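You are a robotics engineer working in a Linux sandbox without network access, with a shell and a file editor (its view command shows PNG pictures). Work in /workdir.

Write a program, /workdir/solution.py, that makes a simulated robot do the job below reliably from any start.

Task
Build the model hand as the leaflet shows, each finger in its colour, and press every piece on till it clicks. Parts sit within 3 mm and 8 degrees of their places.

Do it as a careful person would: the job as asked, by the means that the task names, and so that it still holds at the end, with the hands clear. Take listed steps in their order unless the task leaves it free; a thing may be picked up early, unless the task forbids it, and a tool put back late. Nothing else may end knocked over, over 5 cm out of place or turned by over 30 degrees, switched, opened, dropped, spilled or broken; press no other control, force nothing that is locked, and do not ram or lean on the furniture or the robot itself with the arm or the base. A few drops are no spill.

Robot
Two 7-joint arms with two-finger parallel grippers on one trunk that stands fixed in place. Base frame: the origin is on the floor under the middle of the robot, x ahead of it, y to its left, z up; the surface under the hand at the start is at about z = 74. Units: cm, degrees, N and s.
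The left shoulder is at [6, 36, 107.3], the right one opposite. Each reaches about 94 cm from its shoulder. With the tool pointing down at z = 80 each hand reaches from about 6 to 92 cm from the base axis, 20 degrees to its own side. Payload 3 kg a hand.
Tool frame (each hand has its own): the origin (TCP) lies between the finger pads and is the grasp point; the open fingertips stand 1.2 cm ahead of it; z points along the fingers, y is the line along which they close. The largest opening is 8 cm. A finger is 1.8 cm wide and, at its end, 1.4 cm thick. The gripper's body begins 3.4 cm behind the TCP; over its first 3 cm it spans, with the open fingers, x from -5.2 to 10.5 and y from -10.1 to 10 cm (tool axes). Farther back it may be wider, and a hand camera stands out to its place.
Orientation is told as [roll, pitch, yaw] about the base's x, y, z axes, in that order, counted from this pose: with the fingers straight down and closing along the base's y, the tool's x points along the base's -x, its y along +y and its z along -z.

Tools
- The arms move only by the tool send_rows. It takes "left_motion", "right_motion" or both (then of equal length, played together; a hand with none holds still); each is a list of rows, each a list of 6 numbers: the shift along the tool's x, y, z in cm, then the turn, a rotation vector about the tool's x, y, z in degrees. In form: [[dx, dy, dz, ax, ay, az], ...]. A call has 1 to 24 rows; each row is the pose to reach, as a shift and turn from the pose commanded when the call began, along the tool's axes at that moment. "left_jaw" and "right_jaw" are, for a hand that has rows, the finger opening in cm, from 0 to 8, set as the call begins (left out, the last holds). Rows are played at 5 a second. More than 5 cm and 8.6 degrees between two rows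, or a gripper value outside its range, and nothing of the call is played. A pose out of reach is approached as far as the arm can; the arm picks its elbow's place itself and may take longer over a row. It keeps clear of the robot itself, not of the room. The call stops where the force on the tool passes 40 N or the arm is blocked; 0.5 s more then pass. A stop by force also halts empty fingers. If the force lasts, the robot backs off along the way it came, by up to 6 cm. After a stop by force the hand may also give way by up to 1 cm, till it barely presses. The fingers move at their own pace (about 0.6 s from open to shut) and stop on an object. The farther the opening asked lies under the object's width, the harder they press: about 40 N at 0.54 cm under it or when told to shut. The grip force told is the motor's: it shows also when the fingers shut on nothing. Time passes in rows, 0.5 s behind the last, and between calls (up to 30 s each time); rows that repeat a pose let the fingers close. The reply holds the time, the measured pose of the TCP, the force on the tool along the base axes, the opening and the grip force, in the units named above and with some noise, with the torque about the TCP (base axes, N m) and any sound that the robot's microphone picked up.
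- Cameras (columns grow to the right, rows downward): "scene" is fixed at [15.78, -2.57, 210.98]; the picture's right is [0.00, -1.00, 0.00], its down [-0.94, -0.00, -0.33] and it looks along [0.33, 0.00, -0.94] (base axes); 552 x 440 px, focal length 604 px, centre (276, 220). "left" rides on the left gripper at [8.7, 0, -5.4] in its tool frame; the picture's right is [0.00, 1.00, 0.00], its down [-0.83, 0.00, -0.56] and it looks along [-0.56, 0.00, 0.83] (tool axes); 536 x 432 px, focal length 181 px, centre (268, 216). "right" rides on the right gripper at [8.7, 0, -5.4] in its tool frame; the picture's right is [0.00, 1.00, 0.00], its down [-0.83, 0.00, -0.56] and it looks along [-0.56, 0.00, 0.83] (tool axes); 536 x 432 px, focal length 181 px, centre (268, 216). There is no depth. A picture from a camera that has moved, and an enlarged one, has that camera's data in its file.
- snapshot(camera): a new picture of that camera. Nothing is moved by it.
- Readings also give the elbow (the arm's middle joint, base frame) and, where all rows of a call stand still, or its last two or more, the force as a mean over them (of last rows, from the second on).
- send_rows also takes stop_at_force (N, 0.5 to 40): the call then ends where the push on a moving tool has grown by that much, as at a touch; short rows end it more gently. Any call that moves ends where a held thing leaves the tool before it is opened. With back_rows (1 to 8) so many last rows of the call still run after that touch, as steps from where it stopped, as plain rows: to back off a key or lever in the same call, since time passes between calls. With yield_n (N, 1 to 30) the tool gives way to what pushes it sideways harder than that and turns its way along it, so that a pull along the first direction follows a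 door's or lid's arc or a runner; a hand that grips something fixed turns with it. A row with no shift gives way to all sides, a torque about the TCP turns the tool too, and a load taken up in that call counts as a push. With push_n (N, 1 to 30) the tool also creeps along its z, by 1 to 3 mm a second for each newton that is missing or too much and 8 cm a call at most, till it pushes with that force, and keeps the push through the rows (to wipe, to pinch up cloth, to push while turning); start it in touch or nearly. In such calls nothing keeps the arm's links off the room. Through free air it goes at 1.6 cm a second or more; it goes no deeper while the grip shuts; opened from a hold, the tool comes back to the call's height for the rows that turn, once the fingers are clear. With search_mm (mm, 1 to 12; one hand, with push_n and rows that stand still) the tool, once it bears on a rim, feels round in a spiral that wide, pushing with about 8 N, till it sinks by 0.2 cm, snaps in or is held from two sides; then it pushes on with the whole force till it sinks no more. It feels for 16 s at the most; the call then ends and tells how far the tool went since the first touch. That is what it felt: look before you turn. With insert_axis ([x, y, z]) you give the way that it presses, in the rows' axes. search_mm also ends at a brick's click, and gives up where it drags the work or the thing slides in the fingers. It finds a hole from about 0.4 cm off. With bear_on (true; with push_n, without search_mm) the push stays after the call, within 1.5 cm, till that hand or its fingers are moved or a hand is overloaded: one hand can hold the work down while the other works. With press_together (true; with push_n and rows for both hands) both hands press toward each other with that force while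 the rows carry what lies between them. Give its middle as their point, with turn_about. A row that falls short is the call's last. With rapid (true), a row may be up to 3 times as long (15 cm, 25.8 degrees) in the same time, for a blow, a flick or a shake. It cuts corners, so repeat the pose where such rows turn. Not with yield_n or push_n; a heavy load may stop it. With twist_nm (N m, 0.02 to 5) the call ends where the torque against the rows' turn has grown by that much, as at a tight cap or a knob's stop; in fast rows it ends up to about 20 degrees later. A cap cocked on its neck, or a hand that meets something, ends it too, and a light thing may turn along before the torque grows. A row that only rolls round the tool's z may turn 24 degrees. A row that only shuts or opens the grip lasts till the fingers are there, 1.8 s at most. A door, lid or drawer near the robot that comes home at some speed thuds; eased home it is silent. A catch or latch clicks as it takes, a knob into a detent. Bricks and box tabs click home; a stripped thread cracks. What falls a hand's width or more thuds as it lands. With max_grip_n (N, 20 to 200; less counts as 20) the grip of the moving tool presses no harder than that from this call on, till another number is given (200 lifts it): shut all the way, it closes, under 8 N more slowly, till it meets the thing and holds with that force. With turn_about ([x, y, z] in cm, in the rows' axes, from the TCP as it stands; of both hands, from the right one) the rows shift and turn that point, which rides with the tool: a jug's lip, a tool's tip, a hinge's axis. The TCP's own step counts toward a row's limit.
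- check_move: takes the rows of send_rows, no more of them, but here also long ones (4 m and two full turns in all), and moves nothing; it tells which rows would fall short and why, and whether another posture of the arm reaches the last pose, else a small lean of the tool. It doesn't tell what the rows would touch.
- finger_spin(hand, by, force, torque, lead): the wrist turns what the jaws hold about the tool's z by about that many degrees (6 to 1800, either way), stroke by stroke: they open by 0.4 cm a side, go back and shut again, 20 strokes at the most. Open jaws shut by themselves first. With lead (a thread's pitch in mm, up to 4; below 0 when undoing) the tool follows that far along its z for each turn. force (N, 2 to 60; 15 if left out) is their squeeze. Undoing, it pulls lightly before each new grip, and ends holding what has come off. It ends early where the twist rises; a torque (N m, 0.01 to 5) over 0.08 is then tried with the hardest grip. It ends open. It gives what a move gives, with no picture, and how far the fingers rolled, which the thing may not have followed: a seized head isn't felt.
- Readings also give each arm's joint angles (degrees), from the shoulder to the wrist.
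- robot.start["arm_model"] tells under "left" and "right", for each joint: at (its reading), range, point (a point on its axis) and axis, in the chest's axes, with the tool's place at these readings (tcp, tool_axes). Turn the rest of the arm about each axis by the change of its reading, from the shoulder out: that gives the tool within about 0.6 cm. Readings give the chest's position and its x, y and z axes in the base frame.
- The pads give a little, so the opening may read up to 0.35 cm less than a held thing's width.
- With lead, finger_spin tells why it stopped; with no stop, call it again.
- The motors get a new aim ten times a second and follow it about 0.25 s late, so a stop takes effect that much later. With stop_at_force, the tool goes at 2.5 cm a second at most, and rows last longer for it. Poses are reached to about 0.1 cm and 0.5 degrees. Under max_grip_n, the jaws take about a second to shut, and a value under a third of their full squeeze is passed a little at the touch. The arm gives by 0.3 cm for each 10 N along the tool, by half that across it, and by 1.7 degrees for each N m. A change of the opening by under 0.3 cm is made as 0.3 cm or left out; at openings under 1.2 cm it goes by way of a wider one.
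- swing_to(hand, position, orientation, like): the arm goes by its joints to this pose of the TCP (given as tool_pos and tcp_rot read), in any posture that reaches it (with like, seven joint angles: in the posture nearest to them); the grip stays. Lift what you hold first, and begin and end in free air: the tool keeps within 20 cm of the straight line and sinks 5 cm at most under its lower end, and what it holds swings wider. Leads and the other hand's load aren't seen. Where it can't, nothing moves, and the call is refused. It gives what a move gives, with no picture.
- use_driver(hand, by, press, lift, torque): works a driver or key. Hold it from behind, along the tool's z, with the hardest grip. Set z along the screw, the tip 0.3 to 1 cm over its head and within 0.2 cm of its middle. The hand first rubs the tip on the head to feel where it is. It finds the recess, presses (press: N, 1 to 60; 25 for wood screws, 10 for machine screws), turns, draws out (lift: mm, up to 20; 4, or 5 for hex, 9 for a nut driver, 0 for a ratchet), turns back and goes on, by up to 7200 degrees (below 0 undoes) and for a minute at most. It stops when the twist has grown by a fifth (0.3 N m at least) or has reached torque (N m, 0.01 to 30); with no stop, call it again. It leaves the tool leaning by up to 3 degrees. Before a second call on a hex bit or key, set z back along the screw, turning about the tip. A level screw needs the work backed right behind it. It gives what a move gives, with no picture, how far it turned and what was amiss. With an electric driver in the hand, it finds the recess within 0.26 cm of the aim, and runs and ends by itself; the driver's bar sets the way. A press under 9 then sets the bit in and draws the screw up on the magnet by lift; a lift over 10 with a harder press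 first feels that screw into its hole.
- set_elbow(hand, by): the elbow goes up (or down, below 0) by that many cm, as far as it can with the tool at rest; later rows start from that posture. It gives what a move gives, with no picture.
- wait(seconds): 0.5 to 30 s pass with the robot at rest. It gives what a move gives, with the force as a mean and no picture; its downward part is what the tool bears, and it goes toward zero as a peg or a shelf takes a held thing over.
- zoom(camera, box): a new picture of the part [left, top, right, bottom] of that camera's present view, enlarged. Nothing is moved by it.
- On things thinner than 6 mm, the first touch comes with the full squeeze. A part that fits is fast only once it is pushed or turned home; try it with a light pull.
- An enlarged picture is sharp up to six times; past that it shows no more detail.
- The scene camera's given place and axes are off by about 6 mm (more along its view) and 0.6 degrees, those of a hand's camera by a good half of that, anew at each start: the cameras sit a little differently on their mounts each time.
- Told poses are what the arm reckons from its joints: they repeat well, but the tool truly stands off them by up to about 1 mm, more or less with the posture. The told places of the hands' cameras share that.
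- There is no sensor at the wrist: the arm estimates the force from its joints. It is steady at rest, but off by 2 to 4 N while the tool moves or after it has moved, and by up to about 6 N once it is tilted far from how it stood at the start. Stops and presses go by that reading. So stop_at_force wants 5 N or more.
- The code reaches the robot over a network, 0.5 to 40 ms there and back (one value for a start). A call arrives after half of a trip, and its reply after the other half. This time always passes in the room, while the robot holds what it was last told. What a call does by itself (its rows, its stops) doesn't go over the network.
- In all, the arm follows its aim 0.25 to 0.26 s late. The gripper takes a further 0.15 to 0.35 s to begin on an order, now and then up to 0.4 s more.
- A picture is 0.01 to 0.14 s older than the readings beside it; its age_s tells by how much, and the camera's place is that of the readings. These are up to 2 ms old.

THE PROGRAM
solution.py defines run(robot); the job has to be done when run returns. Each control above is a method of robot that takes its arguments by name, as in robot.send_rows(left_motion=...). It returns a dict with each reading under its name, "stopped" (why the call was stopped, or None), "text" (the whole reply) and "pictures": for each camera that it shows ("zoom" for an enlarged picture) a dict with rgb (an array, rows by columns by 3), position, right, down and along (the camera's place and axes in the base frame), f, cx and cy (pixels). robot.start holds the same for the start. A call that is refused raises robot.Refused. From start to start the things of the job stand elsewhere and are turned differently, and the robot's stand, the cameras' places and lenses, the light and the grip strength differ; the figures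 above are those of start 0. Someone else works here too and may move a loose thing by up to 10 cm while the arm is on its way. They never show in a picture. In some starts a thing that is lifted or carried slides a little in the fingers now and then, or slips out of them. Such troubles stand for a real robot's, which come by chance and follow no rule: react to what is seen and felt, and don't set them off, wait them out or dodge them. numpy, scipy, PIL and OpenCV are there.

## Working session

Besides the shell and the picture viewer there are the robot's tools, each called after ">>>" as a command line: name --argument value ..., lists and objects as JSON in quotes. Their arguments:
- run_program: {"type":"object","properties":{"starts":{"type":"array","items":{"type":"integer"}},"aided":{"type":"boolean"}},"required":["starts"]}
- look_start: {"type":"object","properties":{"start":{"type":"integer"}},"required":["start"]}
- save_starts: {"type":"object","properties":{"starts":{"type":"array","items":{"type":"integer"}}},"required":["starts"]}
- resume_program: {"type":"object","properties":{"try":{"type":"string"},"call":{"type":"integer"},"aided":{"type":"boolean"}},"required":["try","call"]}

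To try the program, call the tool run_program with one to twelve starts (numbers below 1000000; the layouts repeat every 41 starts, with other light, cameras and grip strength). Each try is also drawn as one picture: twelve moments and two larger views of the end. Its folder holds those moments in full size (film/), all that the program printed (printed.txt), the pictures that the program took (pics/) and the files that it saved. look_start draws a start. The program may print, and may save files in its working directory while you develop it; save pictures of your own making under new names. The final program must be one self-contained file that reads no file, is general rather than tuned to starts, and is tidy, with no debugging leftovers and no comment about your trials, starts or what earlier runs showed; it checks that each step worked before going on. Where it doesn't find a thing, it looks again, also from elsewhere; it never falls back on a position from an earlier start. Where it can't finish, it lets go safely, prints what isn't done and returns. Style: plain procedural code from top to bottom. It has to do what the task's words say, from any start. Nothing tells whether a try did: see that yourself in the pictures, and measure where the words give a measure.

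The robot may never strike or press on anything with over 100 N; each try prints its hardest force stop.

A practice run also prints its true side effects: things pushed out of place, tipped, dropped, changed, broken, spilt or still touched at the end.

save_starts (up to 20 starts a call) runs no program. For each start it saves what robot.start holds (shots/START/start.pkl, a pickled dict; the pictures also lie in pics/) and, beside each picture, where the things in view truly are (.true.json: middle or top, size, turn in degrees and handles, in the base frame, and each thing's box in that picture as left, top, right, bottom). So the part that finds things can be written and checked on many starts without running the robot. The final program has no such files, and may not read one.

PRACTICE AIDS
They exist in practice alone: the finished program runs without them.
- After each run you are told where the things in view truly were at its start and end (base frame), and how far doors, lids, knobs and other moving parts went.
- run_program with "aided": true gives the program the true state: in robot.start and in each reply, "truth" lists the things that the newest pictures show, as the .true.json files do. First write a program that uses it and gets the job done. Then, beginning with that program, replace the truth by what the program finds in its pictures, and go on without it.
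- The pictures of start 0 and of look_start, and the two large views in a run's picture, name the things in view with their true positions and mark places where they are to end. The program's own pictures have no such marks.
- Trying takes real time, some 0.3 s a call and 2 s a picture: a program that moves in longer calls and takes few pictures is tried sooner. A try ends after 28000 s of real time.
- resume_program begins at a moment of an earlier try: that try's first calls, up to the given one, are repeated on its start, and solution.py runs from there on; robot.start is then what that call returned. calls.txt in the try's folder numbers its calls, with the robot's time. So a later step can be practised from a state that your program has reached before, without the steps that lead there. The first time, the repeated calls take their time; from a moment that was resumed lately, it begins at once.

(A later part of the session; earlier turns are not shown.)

View /workdir/runs/059_start794/film.png

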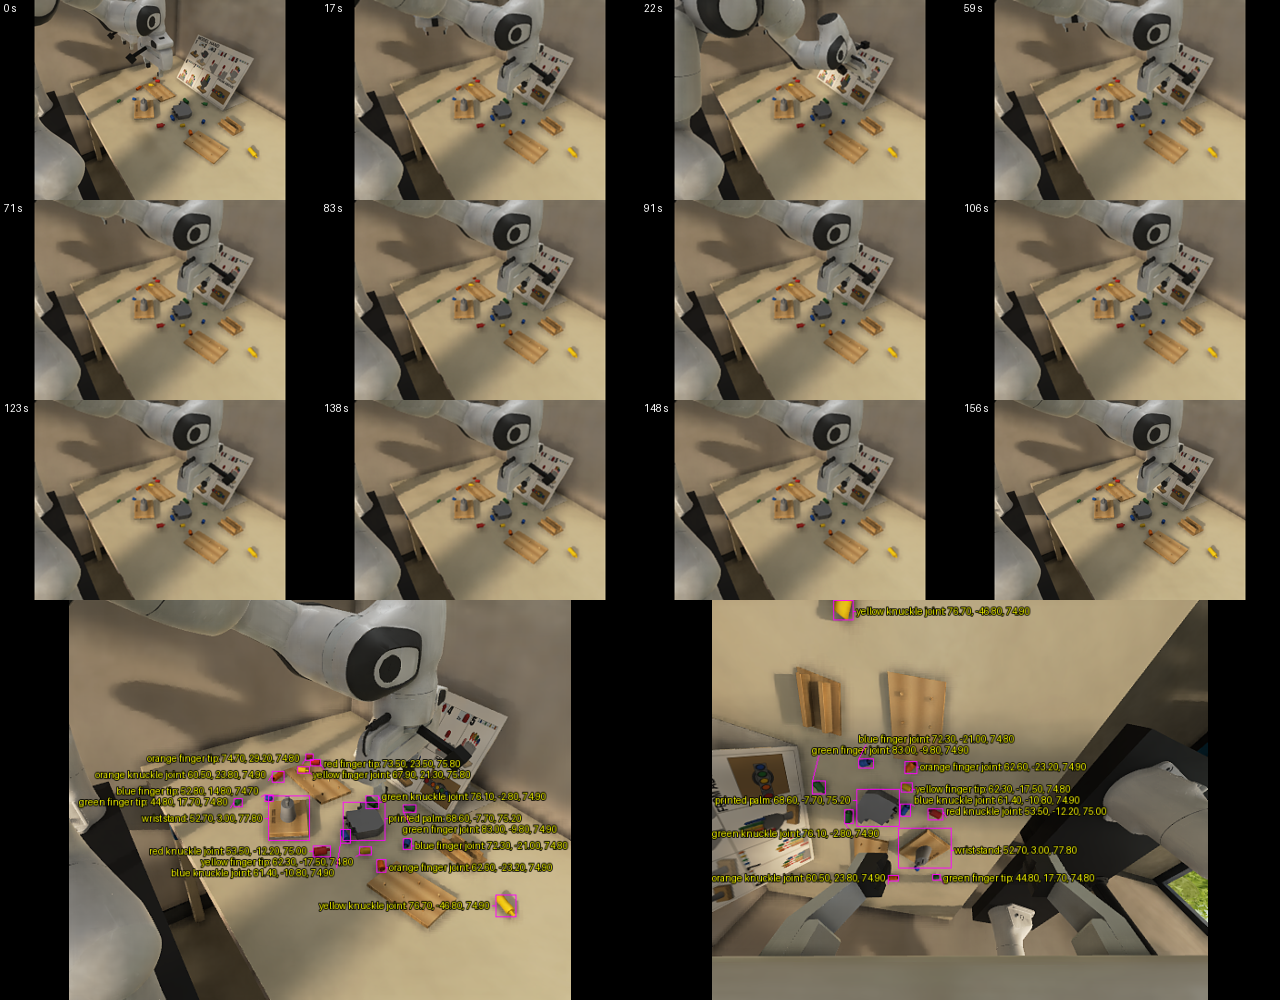

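View /workdir/runs/059_start800/film.png

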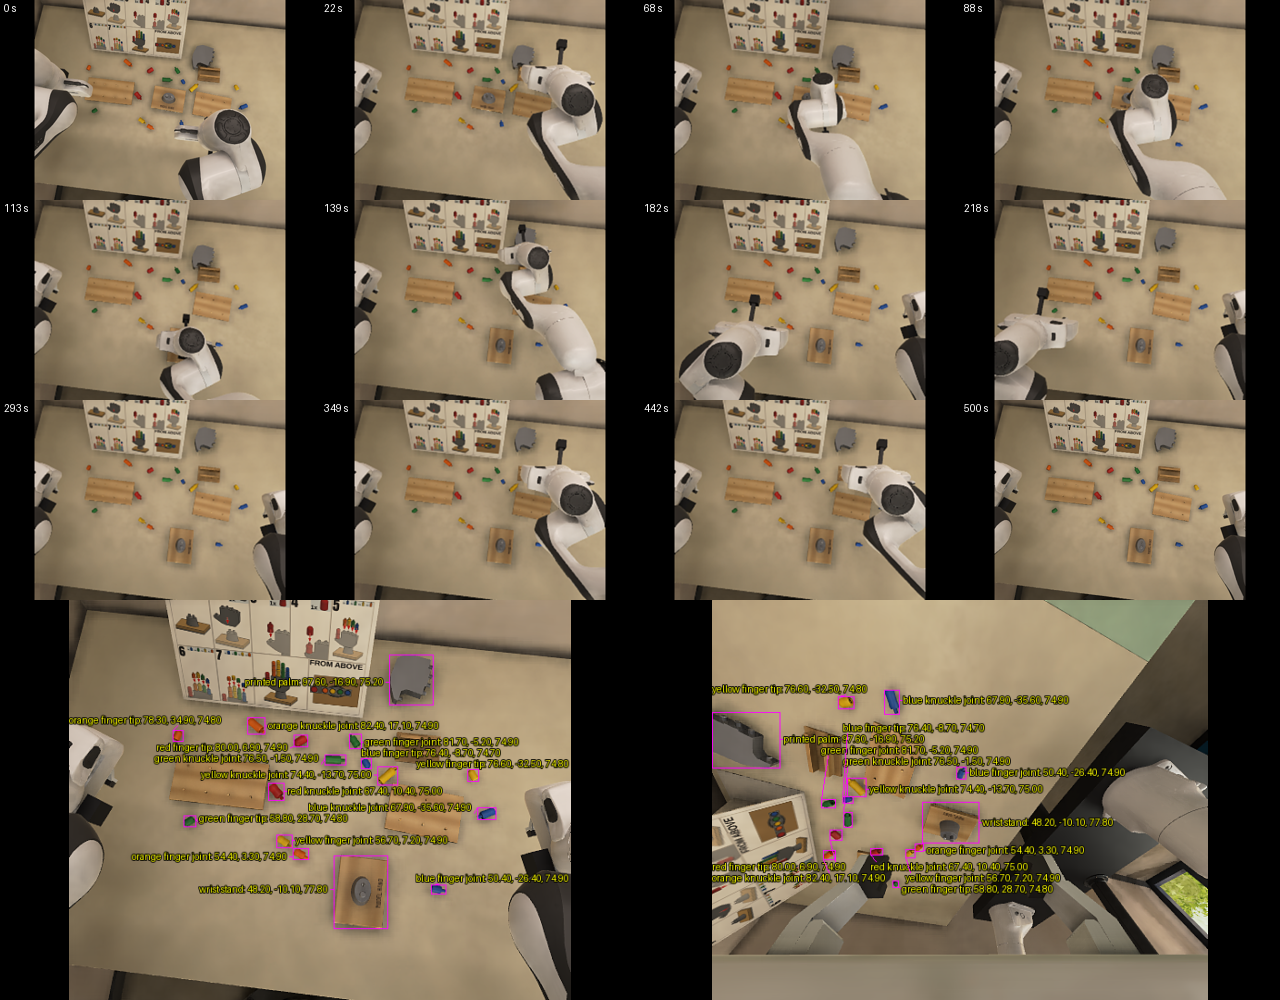

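View /workdir/runs/059_start806/film.png

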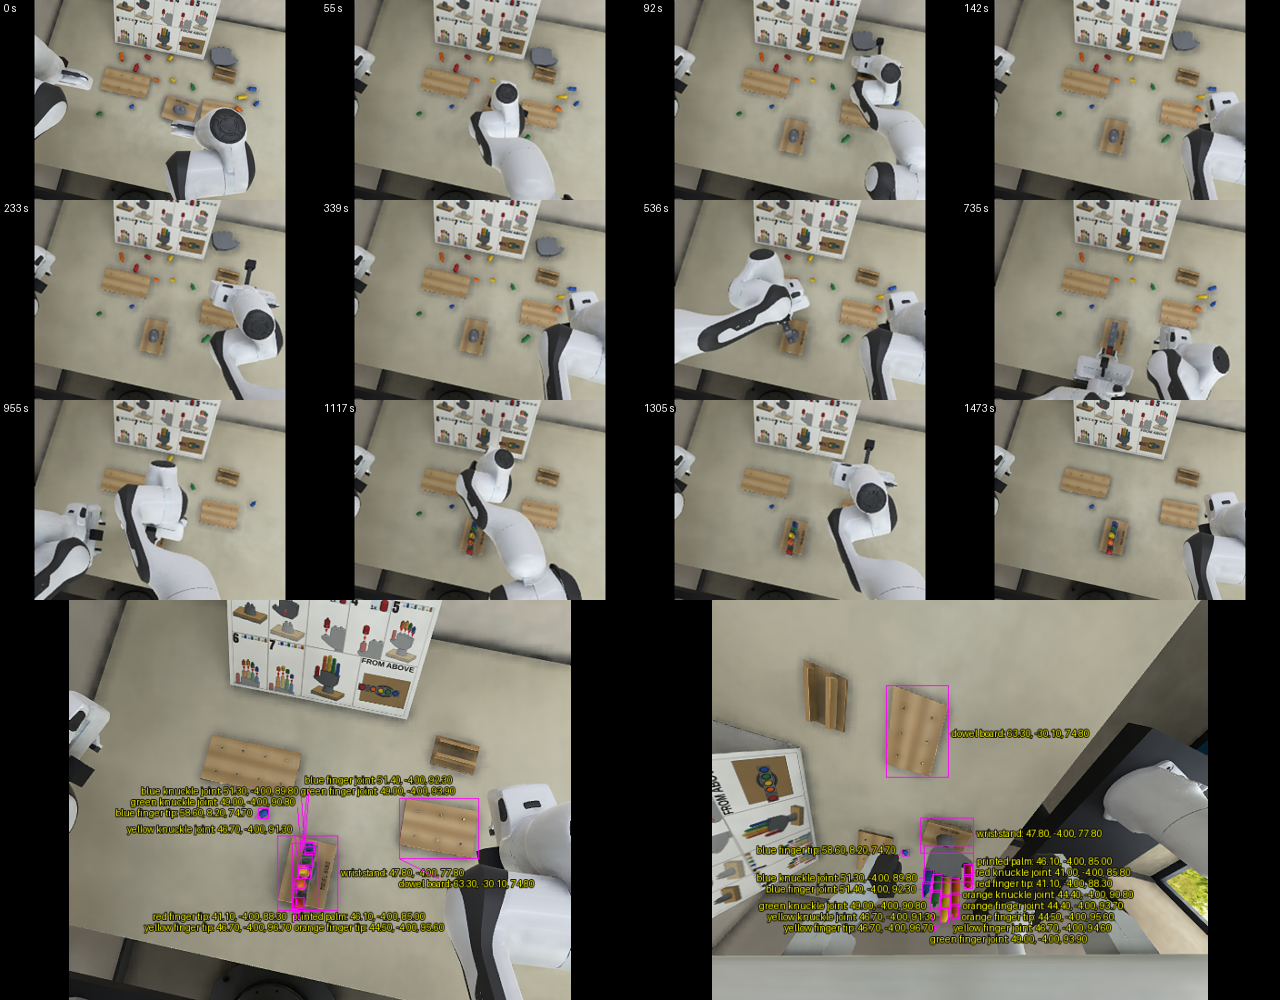

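```bash
cd /workdir; cat dev/p4*.py
```

```text
# ---------------------------------------------------------------- reach and room

# The arm: from each joint's frame to the next, the joints' ranges, and the part of these that plans keep to.
LINKS = [shift(), turn(x=-90), shift(y=-31.6) @ turn(x=90), shift(8.25) @ turn(x=90),
         shift(-8.25, 38.4) @ turn(x=-90), turn(x=90) @ turn(z=180), shift(8.8) @ turn(x=90) @ turn(z=180)]
RANGES = np.array([(-164, 164), (-99, 99), (-164, 164), (6, 174), (-164, 164), (-33, 179), (-209, 119)])
EASY = np.array([(-60, 90), (-93, 93), (-70, 70), (12, 168), (-135, 135), (-10, 173), (-197, 107)])
# Postures, all but the last joint, with the tool upright over the arm's own side of the table: low and high.
HOMES = [(5, 10, 0, 135, 0, 35), (5, -10, 0, 130, 0, 60)]
NEVER = (np.inf, None)
REGRIP = 200


def spare_of(joints, ranges):
    return np.minimum(joints - ranges[:, 0], ranges[:, 1] - joints).min(-1)


def strain_of(joints):
    """How awkward a posture is: twisted, stretched, folded, with the elbow far out, or near the end of a range."""
    elbow_out = -31.6 * np.sin(np.radians(joints[..., :2])).prod(-1)
    return (abs(joints - (15, 0, 0, 0, 0, 0, 0)) @ (0.2, 0, 0.4, 0, 0.1, 0, 0) + 3 * np.maximum(0, elbow_out - 6)
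            + 4 * np.maximum(0, abs(joints[..., 3] - 102) - 47) + 4 * np.maximum(0, 16 - spare_of(joints, EASY)))


def forward(arm, joints):
    """The tool's pose at these joint angles, and each joint's place and axis."""
    T, points, axes = shift(*arm['shoulder']), [], []
    side = arm['side']
    for link, angle, sign in zip(LINKS, joints, -np.array([side, -1, side, 1, side, 1, side])):
        T = T @ link @ turn(z=sign * angle)
        points.append(T[:3, 3])
        axes.append(sign * T[:3, 2])
    return T @ shift(z=20.7), np.array(points), np.array(axes)


def track(arm, joints, poses):
    """The postures that rows through these poses lead to, as the arm moves its joints the least.
    They end where it can't follow."""
    postures, least = [], min(3, spare_of(joints, RANGES) - 0.5)
    for goal in poses:
        for share in (0.3, 0.5, 1, 1):
            T, points, axes = forward(arm, joints)
            J = np.c_[np.cross(axes, T[:3, 3] - points) / 100, axes]
            error = np.r_[np.degrees(goal - T)[:3, 3] / 100, turn_of(goal @ np.linalg.inv(T))]
            joints = joints + share * J @ np.linalg.solve(J.T @ J + 1e-5 * np.eye(6), error)
        if spare_of(joints, RANGES) < least or np.linalg.norm(error) > 0.5:
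            break
        postures.append(joints)
    return postures


def posture(arm, T):
    """The arm's easiest posture for this tool pose: (strain, joint angles)."""
    mirror = -arm['side']
    q7 = mirror * np.radians(np.arange(*EASY[6], 3))[:, None]
    z6 = T[:3, 2]
    x6 = np.cos(q7) * T[:3, 0] - np.sin(q7) * T[:3, 1]
    y6 = np.sin(q7) * T[:3, 0] + np.cos(q7) * T[:3, 1]
    span = T[:3, 3] - 20.7 * z6 + 8.8 * x6 - arm['shoulder']
    found = []
    with np.errstate(invalid='ignore'):
        bend = ((span ** 2).sum(1, keepdims=True) - 32.66 ** 2 - 39.276 ** 2) / (2 * 32.66 * 39.276)
        q4 = np.radians(26.76) + np.arccos(bend)
        across = 8.25 * np.cos(q4) - 31.6 * np.sin(q4) - 8.25
        along = 8.25 * np.sin(q4) + 31.6 * np.cos(q4) + 38.4
        a, b = span @ z6[:, None], -(span * x6).sum(1, keepdims=True)
        for branch in (1, -1):
            q6 = (np.arctan2(b, a) + branch * np.arccos(along / np.hypot(a, b)) + np.pi / 2) % (2 * np.pi) - np.pi / 2
            z4 = np.cos(q6) * z6 - np.sin(q6) * x6
            x4 = (span - along * z4) / across
            y4 = np.cross(z4, x4)
            q5 = np.arctan2(-(y6 * x4).sum(1), (y6 * y4).sum(1))
            z3, x3 = np.cos(q4) * z4 - np.sin(q4) * x4, np.sin(q4) * z4 + np.cos(q4) * x4
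            for lean in (1, -1):
                q1, q3 = np.arctan2(lean * z3[:, 1], lean * z3[:, 0]), np.arctan2(lean * y4[:, 2], -lean * x3[:, 2])
                q2 = lean * np.arccos(z3[:, 2])
                found.append(np.c_[mirror * q1, q2, mirror * q3, q4, mirror * q5, q6, mirror * q7])
        found = np.degrees(np.vstack(found))
        found = found[spare_of(found, EASY) > 0]
    return (strain_of(found).min(), found[strain_of(found).argmin()]) if len(found) else NEVER


def limbs_at(arm, joints):
    """The middles of balls that cover the elbow, the wrist and the forearm, which bulges to one side of the wrist."""
    T, points, axes = forward(arm, joints)
    forearm = np.linspace(points[3], points[4], 9)
    bulge = forearm[4:] - arm['side'] * np.outer((2.5, 4.5, 6, 7, 7.5), axes[5])
    elbow = [points[3] + 4 * axes[3], points[3] - 4 * axes[3]]
    return np.vstack([forearm, bulge, *elbow, apply(T, [(0, 0, -23.5), (0, 0, -19)])])


def surface(parts, step):
    """Points spread over the faces of these convex parts: of each small cube a corner, or else its highest."""
    points = []
    for part in parts:
        for a, b, c in part[ConvexHull(part).simplices]:
            count = int(max(map(np.linalg.norm, (b - a, c - b, a - c))) / step * 1.5) + 1
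            i, j = np.tril_indices(count + 1)
            points.append(a + np.outer(i / count, b - a) + np.outer(j / count, c - b))
    points = np.vstack(points)
    points = np.vstack(parts + [points[np.argsort(-points[:, 2])]])
    return points[np.unique(np.rint(points / step), axis=0, return_index=True)[1]]


def solids(parts):
    """Each convex part as its corners and the planes of its faces."""
    return [(part, np.unique(ConvexHull(part).equations.round(4), axis=0)) for part in parts]


CLOUDS = {name: surface(parts, 0.25 if name in PIECES else 1.5 if name == 'leaflet' else 0.4)
          for name, parts in SHAPES.items()}
GRIPPER_CLOUD = surface(GRIPPER_BODY + finger_shape(8), 1.0)
BODY = solids(GRIPPER_BODY)
BALL = 6 * Rotation.create_group('I').apply(unit((1, 2, 3)))


def rest_pose(hand):
    return tool_pose((54, 34 * SIDE[hand], 107), -110 * SIDE[hand])


def camera_at(eye, yaw, slant):
    """The tool pose that has the camera at eye, looking along yaw and by slant off straight down."""
    return tool_pose(eye, yaw, slant - 34.2) @ shift(*-MOUNT[:3, 3])


def gripper_cloud(T, name=None, grip=None):
    """Points on a gripper at this pose and on what it holds."""
    return np.vstack([apply(T, GRIPPER_CLOUD)] + ([apply(T @ grip, CLOUDS[name])] if name else []))


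def obstacles(job, hand, without=()):
    """Points on the things that this hand must keep off, and on the other hand at rest."""
    cloud = np.vstack([apply(T, CLOUDS[name]) for name, T in job['things'].items() if name not in without]
                      + [gripper_cloud(rest_pose(OTHER[hand]))])
    return cloud[cloud[:, 2] > TABLE + 0.1]


def clearance(cloud, T, bodies, enough=3.0):
    """The least distance from the points to these solids at the pose T."""
    corners = apply(T, np.vstack([part for part, _ in bodies]))
    near = cloud[cloud[:, 2] > corners[:, 2].min() - enough]
    near = near[((near > corners.min(0) - enough) & (near < corners.max(0) + enough)).all(1)]
    local = (near - T[:3, 3]) @ T[:3, :3]
    for part, faces in bodies:
        close = local[((local > part.min(0) - enough) & (local < part.max(0) + enough)).all(1)]
        enough = (close @ faces[:, :3].T + faces[:, 3]).max(1).min(initial=enough)
    return enough


def limb_room(job, hand, joints, cloud):
    """The room round the arm in this posture, less what its rough shape may be off by.
    It also keeps out of the other arm's resting place."""
    limbs = limbs_at(job[hand], joints)
    high = cloud[cloud[:, 2] > limbs[:, 2].min() - 11][::5]
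    return min(cdist(high, limbs).min(initial=np.inf), limbs[:, 2].min() - TABLE,
               job['edges']['left'] - limbs[:, 1].max() - 1,
               cdist(job[OTHER[hand]]['resting'], limbs).min() - 6) - 7.5


def body_room(job, T, cloud):
    """The room round the gripper's body."""
    corners = apply(T, np.vstack(GRIPPER_BODY))
    return min(clearance(cloud, T, BODY) - 0.4, corners[:, 2].min() - TABLE - 0.4,
               job['edges']['left'] - corners[:, 1].max() - 2)


def effort(job, hand, T, cloud, fingers, beat=np.inf):
    """The arm's strain at this tool pose plus a charge for little room; inf if it can't be done or can't beat that."""
    strain, joints = posture(job[hand], T)
    if strain >= beat or posture(job[hand], raised(T, 5))[1] is None:
        return np.inf
    tips = lowest(T, [part for part, _ in fingers])
    room = min(clearance(cloud[cloud[:, 2] > tips - 0.08], T, fingers, 1.0), body_room(job, T, cloud),
               limb_room(job, hand, joints, cloud))
    return strain + 150 * max(0, 1 - room / 0.8) ** 2 + 300 * (room < 0.05) if room > -0.15 else np.inf


# ---------------------------------------------------------------- choosing grips

# Charges for a grip on a piece: by its angle off square, the tool's pitch, and how far it is off the best spot.
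SKEWS = {0: 0, 15: 38, 30: 75, 45: 450, 60: 400, 75: 110, 90: 80}
PITCHES = {-45: 0, -35: 4, -24: 8, 0: 18, 20: 26, -52: 400, -40: 400, -30: 400, -12: 400}
ASIDES = {0: 0, -0.5: 35, 0.5: 35, -1: 400, 1: 400}


def seatable(name, grip, leeway=0.0):
    """Whether a part held in this pose (in the tool frame) can be pressed home; leeway (cm) widens the limits."""
    tcp = np.linalg.inv(grip)[:3, 3]
    lean = np.degrees(np.arccos(np.clip(-grip[2, 2], -1, 1))) - 50 * leeway
    if name == 'palm':
        return abs(grip[1, 1]) > 0.98 and lean < 32 and abs(tcp[0]) < 1.8 + 3 * leeway and tcp[2] > 4.5
    return (abs(grip[1, 2]) < 0.1 and lean < 72 and 0.9 - leeway < tcp[2] < PIECES[name][1] + 0.3 + leeway
            and np.hypot(*tcp[:2]) < 1.25 + leeway)


def plan_watch(job, hand, name, T):
    """Where this hand's camera looks along the closing line of the other, as that seats a part at the pose T.
    Gives (effort, pose)."""
    point = apply(places(job['site'])[name], (0, 0, 2.3))
    eye = point + 27 * T[:3, 1] * np.sign(T[1, 1]) * SIDE[hand] + 4 * T[:3, 2] * (1, 1, 0)
    eye[2] += 4 if name in PIECES else 16
    poses = {off: camera_at(eye, heading(point - eye) + off, 62 if abs(off) <= 12 else 76)
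             for off in range(-36, 37, 12)}
    return min(((1.5 * abs(off) + posture(job[hand], pose)[0], pose) for off, pose in poses.items()), key=rating)


def plan_seat(job, hand, name, grip, like=None):
    """The easiest tool pose, if possible like a given one, that has the held part in its place: (effort, pose)."""
    if not seatable(name, grip, 0.2):
        return NEVER
    model = places(job['site'])
    earlier = dict(itertools.takewhile(lambda part: part[0] != name, model.items()))
    cloud = obstacles(with_things(job, earlier), hand, [name, 'model'])
    cloud = cloud[cloud[:, 2] > TABLE + 2.5]
    width = 2.4 if name == 'palm' else 1.85 * PIECES[name][0]
    fingers = solids(finger_shape(width + 1.3, 0.65))
    best = NEVER
    spin = heading((np.linalg.inv(grip))[:3, 1]) - 90
    for yaw in [spin] if name == 'palm' else sorted(range(-180, 180, 6), key=lambda yaw: abs(wrap(2 * yaw))):
        T = model[name] @ turn(z=yaw - spin) @ np.linalg.inv(grip)
        charge = abs(wrap(2 * (yaw - spin * (name == 'palm')))) / 4 if like is None else 4 * apart(T, like)[1]
        cost = charge + effort(job, hand, T, cloud, fingers, best[0] - charge)
        if cost < best[0]:
            best = min(best, (cost + max(0, plan_watch(job, OTHER[hand], name, T)[0] - 40), T), key=rating)
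    return best


def from_above(point, yaw, pitch):
    """Tool poses with the pads' middle over this point and the fingertips just above the table or a board.
    Each comes with the depth of its bite."""
    T = tool_pose(point, yaw, pitch) @ shift(z=-0.3)
    T = raised(T, TABLE + 0.15 - lowest(T, finger_shape(0)))
    bites = {level: point[2] - TABLE - level for level in (0, 0.9, 1.8, 3.2)}
    return [(raised(T, level), bite) for level, bite in bites.items() if 0.55 < bite < 2.1]


def piece_grips(name, pose, most):
    """Ways to take a piece, across it, askew or by its ends: (charge, tool pose), with charges up to the most."""
    _, length, peg_radius = PIECES[name]
    standing = pose[2, 2] > 0.9
    for way, pitch, aside in itertools.product(range(0, 360, 15), PITCHES, ASIDES):
        askew, yaw = 0 if standing else abs(wrap(2 * way)) // 2, heading(pose[:3, 2]) + way
        charge = SKEWS[askew] + PITCHES[pitch] + ASIDES[aside]
        if charge < most and (askew < 45 or abs(aside) < 1):
            overall = length + PEG * bool(peg_radius) * (askew > 45)
            centre = np.clip(length - PEG, 1.4, 2.2) if askew == 0 else overall / 2
            for T, bite in from_above(apply(pose, (0, 0, centre)) + apply(turn(z=yaw), (aside, 0, 0)), yaw, pitch):
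                yield charge + 80 * max(0, 0.75 - bite), T
                if charge + 400 < most:
                    yield charge + 400, raised(T, bite - 0.55)


def palm_grips(pose):
    """Ways to take the palm: by its faces if it stands, by the thumb if it lies."""
    if pose[2, 2] > 0.7:
        spots = [(0, 6.7), (-1.5, 6.7), (1.5, 6.7), (0, 7.2), (-3.6, 6.7), (3.6, 6.2)]
        for (x, z), yaw, pitch in itertools.product(spots, (0, 180), range(-60, 61, 15)):
            for askew in (0, -15, 15, -30, 30) if abs(x) > 3 else (0,):
                charge = 10 * abs(x) + abs(pitch) / 2 + 30 * abs(z - 6.7) + 5 * abs(askew)
                yield charge, pose @ tool_pose((x, 0, z), yaw + askew, pitch)
    else:
        along = heading(pose[:3, :3] @ (np.cos(np.radians(25)), 0, -np.sin(np.radians(25))))
        for yaw in (along, along + 180):
            for pitch, out in itertools.product((0, 20, -20, -35, -45), (0, 0.35)):
                for T, bite in from_above(apply(pose, (-7.25 - out, 0, 3.4)), yaw, pitch):
                    yield abs(pitch) / 2 + 60 * out + 100 * max(0, 1.1 - bite), T


def stand_grips(pose):
    for yaw in (0, 180):
        for pitch in (0, -15, 15, -30):
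            yield abs(pitch), pose @ tool_pose((0, 0, 5.2), yaw, pitch)


def plan_grip(job, name, hands, most=400):
    """The best way to take a part, among those charged less than the most: (effort, {hand, tool, opening, width}).
    Reaching across the model is charged, and so is a grip from which the part can't be seated."""
    pose = job['things'][name]
    own = apply(pose, CLOUDS[name])
    ways = piece_grips(name, pose, most) if name in PIECES else {'stand': stand_grips, 'palm': palm_grips}[name](pose)
    ways = [(charge, name == 'stand' or seatable(name, np.linalg.inv(T) @ pose), T) for charge, T in ways]
    ways = sorted(((charge + REGRIP * (not direct), direct, T) for charge, direct, T in ways), key=rating)
    best = NEVER
    hands = [hand for hand in hands if SIDE[hand] * pose[1, 3] > -18]
    for hand in sorted(hands, key=lambda hand: -SIDE[hand] * pose[1, 3]):
        others = obstacles(job, hand, [name])
        across = 3 * max(0, SIDE[hand] * (job['site'] - pose)[1, 3]) if job['built'] else 0
        for charge, direct, T in ways:
            if charge >= min(most, best[0] - across - 10):
                break
            charge += across + 150 * sum(hand == tried['hand'] and np.all(np.less(apart(T, tried['tool']), (1.2, 20)))
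                                         for tried in job['failed'])
            local = apply(np.linalg.inv(T), own)
            between = (abs(local[:, 0]) < 1.2) & (abs(local[:, 1]) < 3) & (local[:, 2] < 1.3)
            width = np.ptp(local[between, 1])
            centre = local[between, 1].min() + width / 2
            T = T @ shift(y=centre)
            beside = own[abs(local[:, 1] - centre) > width / 2 + 0.4]
            for spare in (0.7, 0.35) if clearance(own, T, BODY) > 0.4 else ():
                fingers = solids(finger_shape(width + 2 * spare, spare))
                cost = charge + 120 * (0.7 - spare) + effort(job, hand, T, others, fingers, best[0] - charge)
                if cost < best[0] and clearance(beside, T, fingers) > 0.08:
                    if direct and name != 'stand':
                        seating = plan_seat(job, hand, name, np.linalg.inv(T) @ pose)[0]
                        cost += np.interp(seating, (40, 90, 140), (0, 50, REGRIP + 20))
                    if cost < best[0]:
                        best = cost, {'hand': hand, 'tool': T, 'opening': width + 2 * spare, 'width': width}
    return best


def with_things(job, things):
    """The job as it would be with these things at these poses."""
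    return dict(job, things={**job['things'], **things})


def plan_site(job, hand, grip):
    """Where to build: the thumb toward the robot, away from other things, and far enough from the table's edge
    that a piece which slips stays on the table. Gives (effort, pose)."""
    cloud = obstacles(job, hand, ['stand'])
    fixed = obstacles(job, hand, ['stand', *PIECES])
    base, fingers = solids(STAND_BASE), solids(finger_shape(5))
    loose = np.array([middle(name, T)[:2] for name, T in job['things'].items() if name in PIECES or name == 'palm'])
    best = NEVER
    for x, y in np.mgrid[39:53, -10:11:2].reshape(2, -1).T:
        site = shift(x, y, TABLE)
        beyond = np.linalg.norm(np.maximum(abs(loose - (x, y)) - (7, 5), 0), axis=1)
        cost = 3 * abs(x - 48) + 2 * abs(y) + (np.maximum(0, 10 - beyond) ** 2).sum()
        cost += 100 * (clearance(cloud, site, base) < 1) + 50 * max(0, job['edges']['near'] + 21 - x)
        if cost < best[0] and x - 9 > job['edges']['near'] and clearance(fixed, site, base) > 1:
            best = min(best, (cost + effort(job, hand, site @ np.linalg.inv(grip), fixed, fingers), site), key=rating)
    return best


def plan_aside(job, hand):
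    """The tool pose that lays the held part on a free spot from which it is easily taken again: (effort, pose)."""
    name, grip = job[hand]['load'], job[hand]['grip']
    if name == 'stand':
        return 0, job['site'] @ np.linalg.inv(grip)
    up = grip[:3, 2]
    if name == 'palm' and abs(grip[1, 1]) < 0.7:
        up = -np.sign(grip[2, 1]) * grip[:3, 1]
    elif name in PIECES and up[2] > -0.85:
        up = apply(turn(y=-np.clip(np.degrees(np.arctan(up[2] / (up[0] + 1e-9))), -20, 45)), (0, 0, -1))
    level = turning(up, (0, 0, 1))
    level = turn(z=-heading((level @ grip)[:3, 2 if name in PIECES else 0])) @ level
    level = shift(*-middle(name, level @ grip)[:2]) @ level
    level = raised(level, TABLE - min(lowest(level @ grip, SHAPES[name]), lowest(level, finger_shape(0)) - 0.1))
    future = with_things(job, {'model': job['site']})
    cloud, fingers = obstacles(future, hand), solids(finger_shape(job[hand]['gap'] + 1.4))
    spots = np.mgrid[job['edges']['near'] + 9:72:3, 2:42:3].reshape(2, -1).T * (1, SIDE[hand])
    room = cKDTree(cloud[cloud[:, 2] < TABLE + 25, :2]).query(spots)[0] - (3 if name in PIECES else 7)
    cramped = np.maximum(0, 45 - np.linalg.norm(spots - job[hand]['shoulder'][:2], axis=1))
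    charges = 10 * np.maximum(0, 6 - room) + 4 * cramped + np.linalg.norm(spots - (56, 20 * SIDE[hand]), axis=1)
    best, tried = NEVER, 0
    for k in [k for k in np.argsort(charges) if room[k] > 0.5]:
        inward = heading(job[hand]['shoulder'][:2] - spots[k])
        for extra in (0, 35, -35, 70, -70):
            T = shift(*spots[k]) @ turn(z=inward + extra) @ level
            cost = charges[k] + effort(job, hand, T, cloud, fingers, best[0] - charges[k])
            if cost + 10 < best[0]:
                again = plan_grip(with_things(future, {name: T @ grip}), name, [hand], REGRIP)[0]
                best, tried = min(best, (cost + min(again, 500), T), key=rating), tried + 1
        if best[0] < charges[k] + 80 or tried > 40:
            break
    return best


def plan_slide(job, hand, centre):
    """Offsets, a step apart, that take the lying palm round the other things to where it can be gripped.
    If it starts close to something, they end once it is clear of that."""
    pose, shoulder = job['things']['palm'], job[hand]['shoulder']
    rest_of = {name: T for name, T in job['things'].items() if name != 'palm'}
    heights = np.where(open_table(job['edges'], rest_of['leaflet']), np.minimum(height_map(rest_of) - TABLE, 3), 3)
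    offsets = np.dstack([*np.mgrid[-22:23, -22:23], np.zeros((45, 45))])
    points = offsets[:, :, None] + apply(pose, CLOUDS['palm'][::4])
    close = heights_at(ndimage.binary_dilation(heights > 0.2, iterations=5), points).mean(2)
    reach, thumb_reach = (np.linalg.norm((offsets + point - shoulder)[..., :2], axis=2)
                          for point in (centre, apply(pose, (-7, 0, 3))))
    toll = 1 + 200 * close + 2000 * heights_at(heights, points).mean(2) + 99 * (reach > max(82, reach[22, 22] + 0.5))
    costs = np.where(offsets.any(2), np.inf, 0)
    for _ in range(40):
        costs = np.minimum(costs, ndimage.minimum_filter(costs, 3) + toll)
    charges = np.where((offsets % 3).any(2) | (costs == 0), np.inf, costs + 4 * np.maximum(0, thumb_reach - 72))
    best = NEVER
    for cell in sorted(np.ndindex(45, 45), key=charges.__getitem__):
        if charges[cell] + 50 < best[0]:
            grip = plan_grip(with_things(job, {'palm': shift(*offsets[cell]) @ pose}), 'palm', [hand])[0]
            best = min(best, (charges[cell] + min(1600, grip) / 4, cell), key=rating)
    path = [best[1]]
    while costs[path[0]]:
        steps = np.linalg.norm(offsets - offsets[path[0]], axis=2)
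        path.insert(0, np.unravel_index(np.where(steps < 1.5, costs + steps / 100, np.inf).argmin(), costs.shape))
    clear = [k for k, cell in enumerate(path) if close[cell] == 0]
    count = clear[0] + 3 if clear and close[path[0]] > 0.02 else 23
    log('slide', best[0], offsets[best[1]], len(path), count, [round(toll[c]) for c in path])  # dbg
    return [offsets[cell] for cell in path[:min(23, count)]]


def plan_drag(job, hand):
    """Tool poses, a row apart, in which the shut fingertips slide the lying palm."""
    pose, shoulder = job['things']['palm'], job[hand]['shoulder']
    centre = apply(pose, PALM_MIDDLE + (0.7, 1.2 * np.sign(pose[2, 1]), 0))
    path = plan_slide(job, hand, centre)
    cloud, fingers, best = obstacles(job, hand, ['palm']), solids(finger_shape(0)), NEVER
    for inward, extra, pitch in itertools.product((0, 1.5, 2.7), (0, -20, 20), (-15, -30, -45, -55)):
        spot = centre + inward * unit((shoulder - centre) * (1, 1, 0))
        T = tool_pose(spot, heading(shoulder - centre) + extra, pitch) @ shift(0.9, 0, -1.2)
        cost = 15 * inward + max(effort(job, hand, shift(*offset) @ T, cloud, fingers, best[0])
                                 for offset in path[::3] + path[-1:])
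        best = min(best, (cost, [shift(*offset) @ T for offset in path]), key=rating)
    return best[1]


def plan_handover(job, giver):
    """Tool poses in the air for the giver and the taker of the palm, the easiest first."""
    taker, grip = OTHER[giver], job[giver]['grip']
    clouds = {hand: obstacles(job, hand) for hand in SIDE}
    clouds = {hand: cloud[cloud[:, 2] < TABLE + 35] for hand, cloud in clouds.items()}
    flat = turn(x=-90 * np.sign(grip[2, 1])) @ shift(*-PALM_MIDDLE)
    fingers, found = solids(finger_shape(6)), []
    takes = [tool_pose((x, 0, 6.9), yaw, pitch)
             for x, lean in ((0.5, 20), (1.5, 28)) for yaw, pitch in ((180, lean), (0, -lean))]
    takes = [T for T in takes if clearance(gripper_cloud(np.linalg.inv(grip)), T, BODY + fingers) > 0.8][:2]
    for x, y, lean, yaw in itertools.product((50, 60), (-10, 0, 10), (0, 25, 50), range(0, 360, 15)):
        pose = shift(x, y, 101) @ turn(x=-SIDE[giver] * lean) @ turn(z=yaw) @ flat
        give = pose @ np.linalg.inv(grip)
        give_strain, give_joints = posture(job[giver], give)
        for take in (pose @ T for T in takes if give_strain < 100):
            strain, joints = posture(job[taker], take)
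            strain = max(strain, posture(job[taker], take @ shift(z=-7))[0])
            if strain < 100 and cdist(limbs_at(job[taker], joints), limbs_at(job[giver], give_joints)).min() > 20:
                found.append((give_strain + strain, give, take))
    return [(give, take) for _, give, take in sorted(found, key=rating)[:40]
            if effort(job, giver, give, clouds[giver], fingers) < 100
            and effort(job, taker, take, np.vstack([clouds[taker], gripper_cloud(give)]), fingers) < 150]
```

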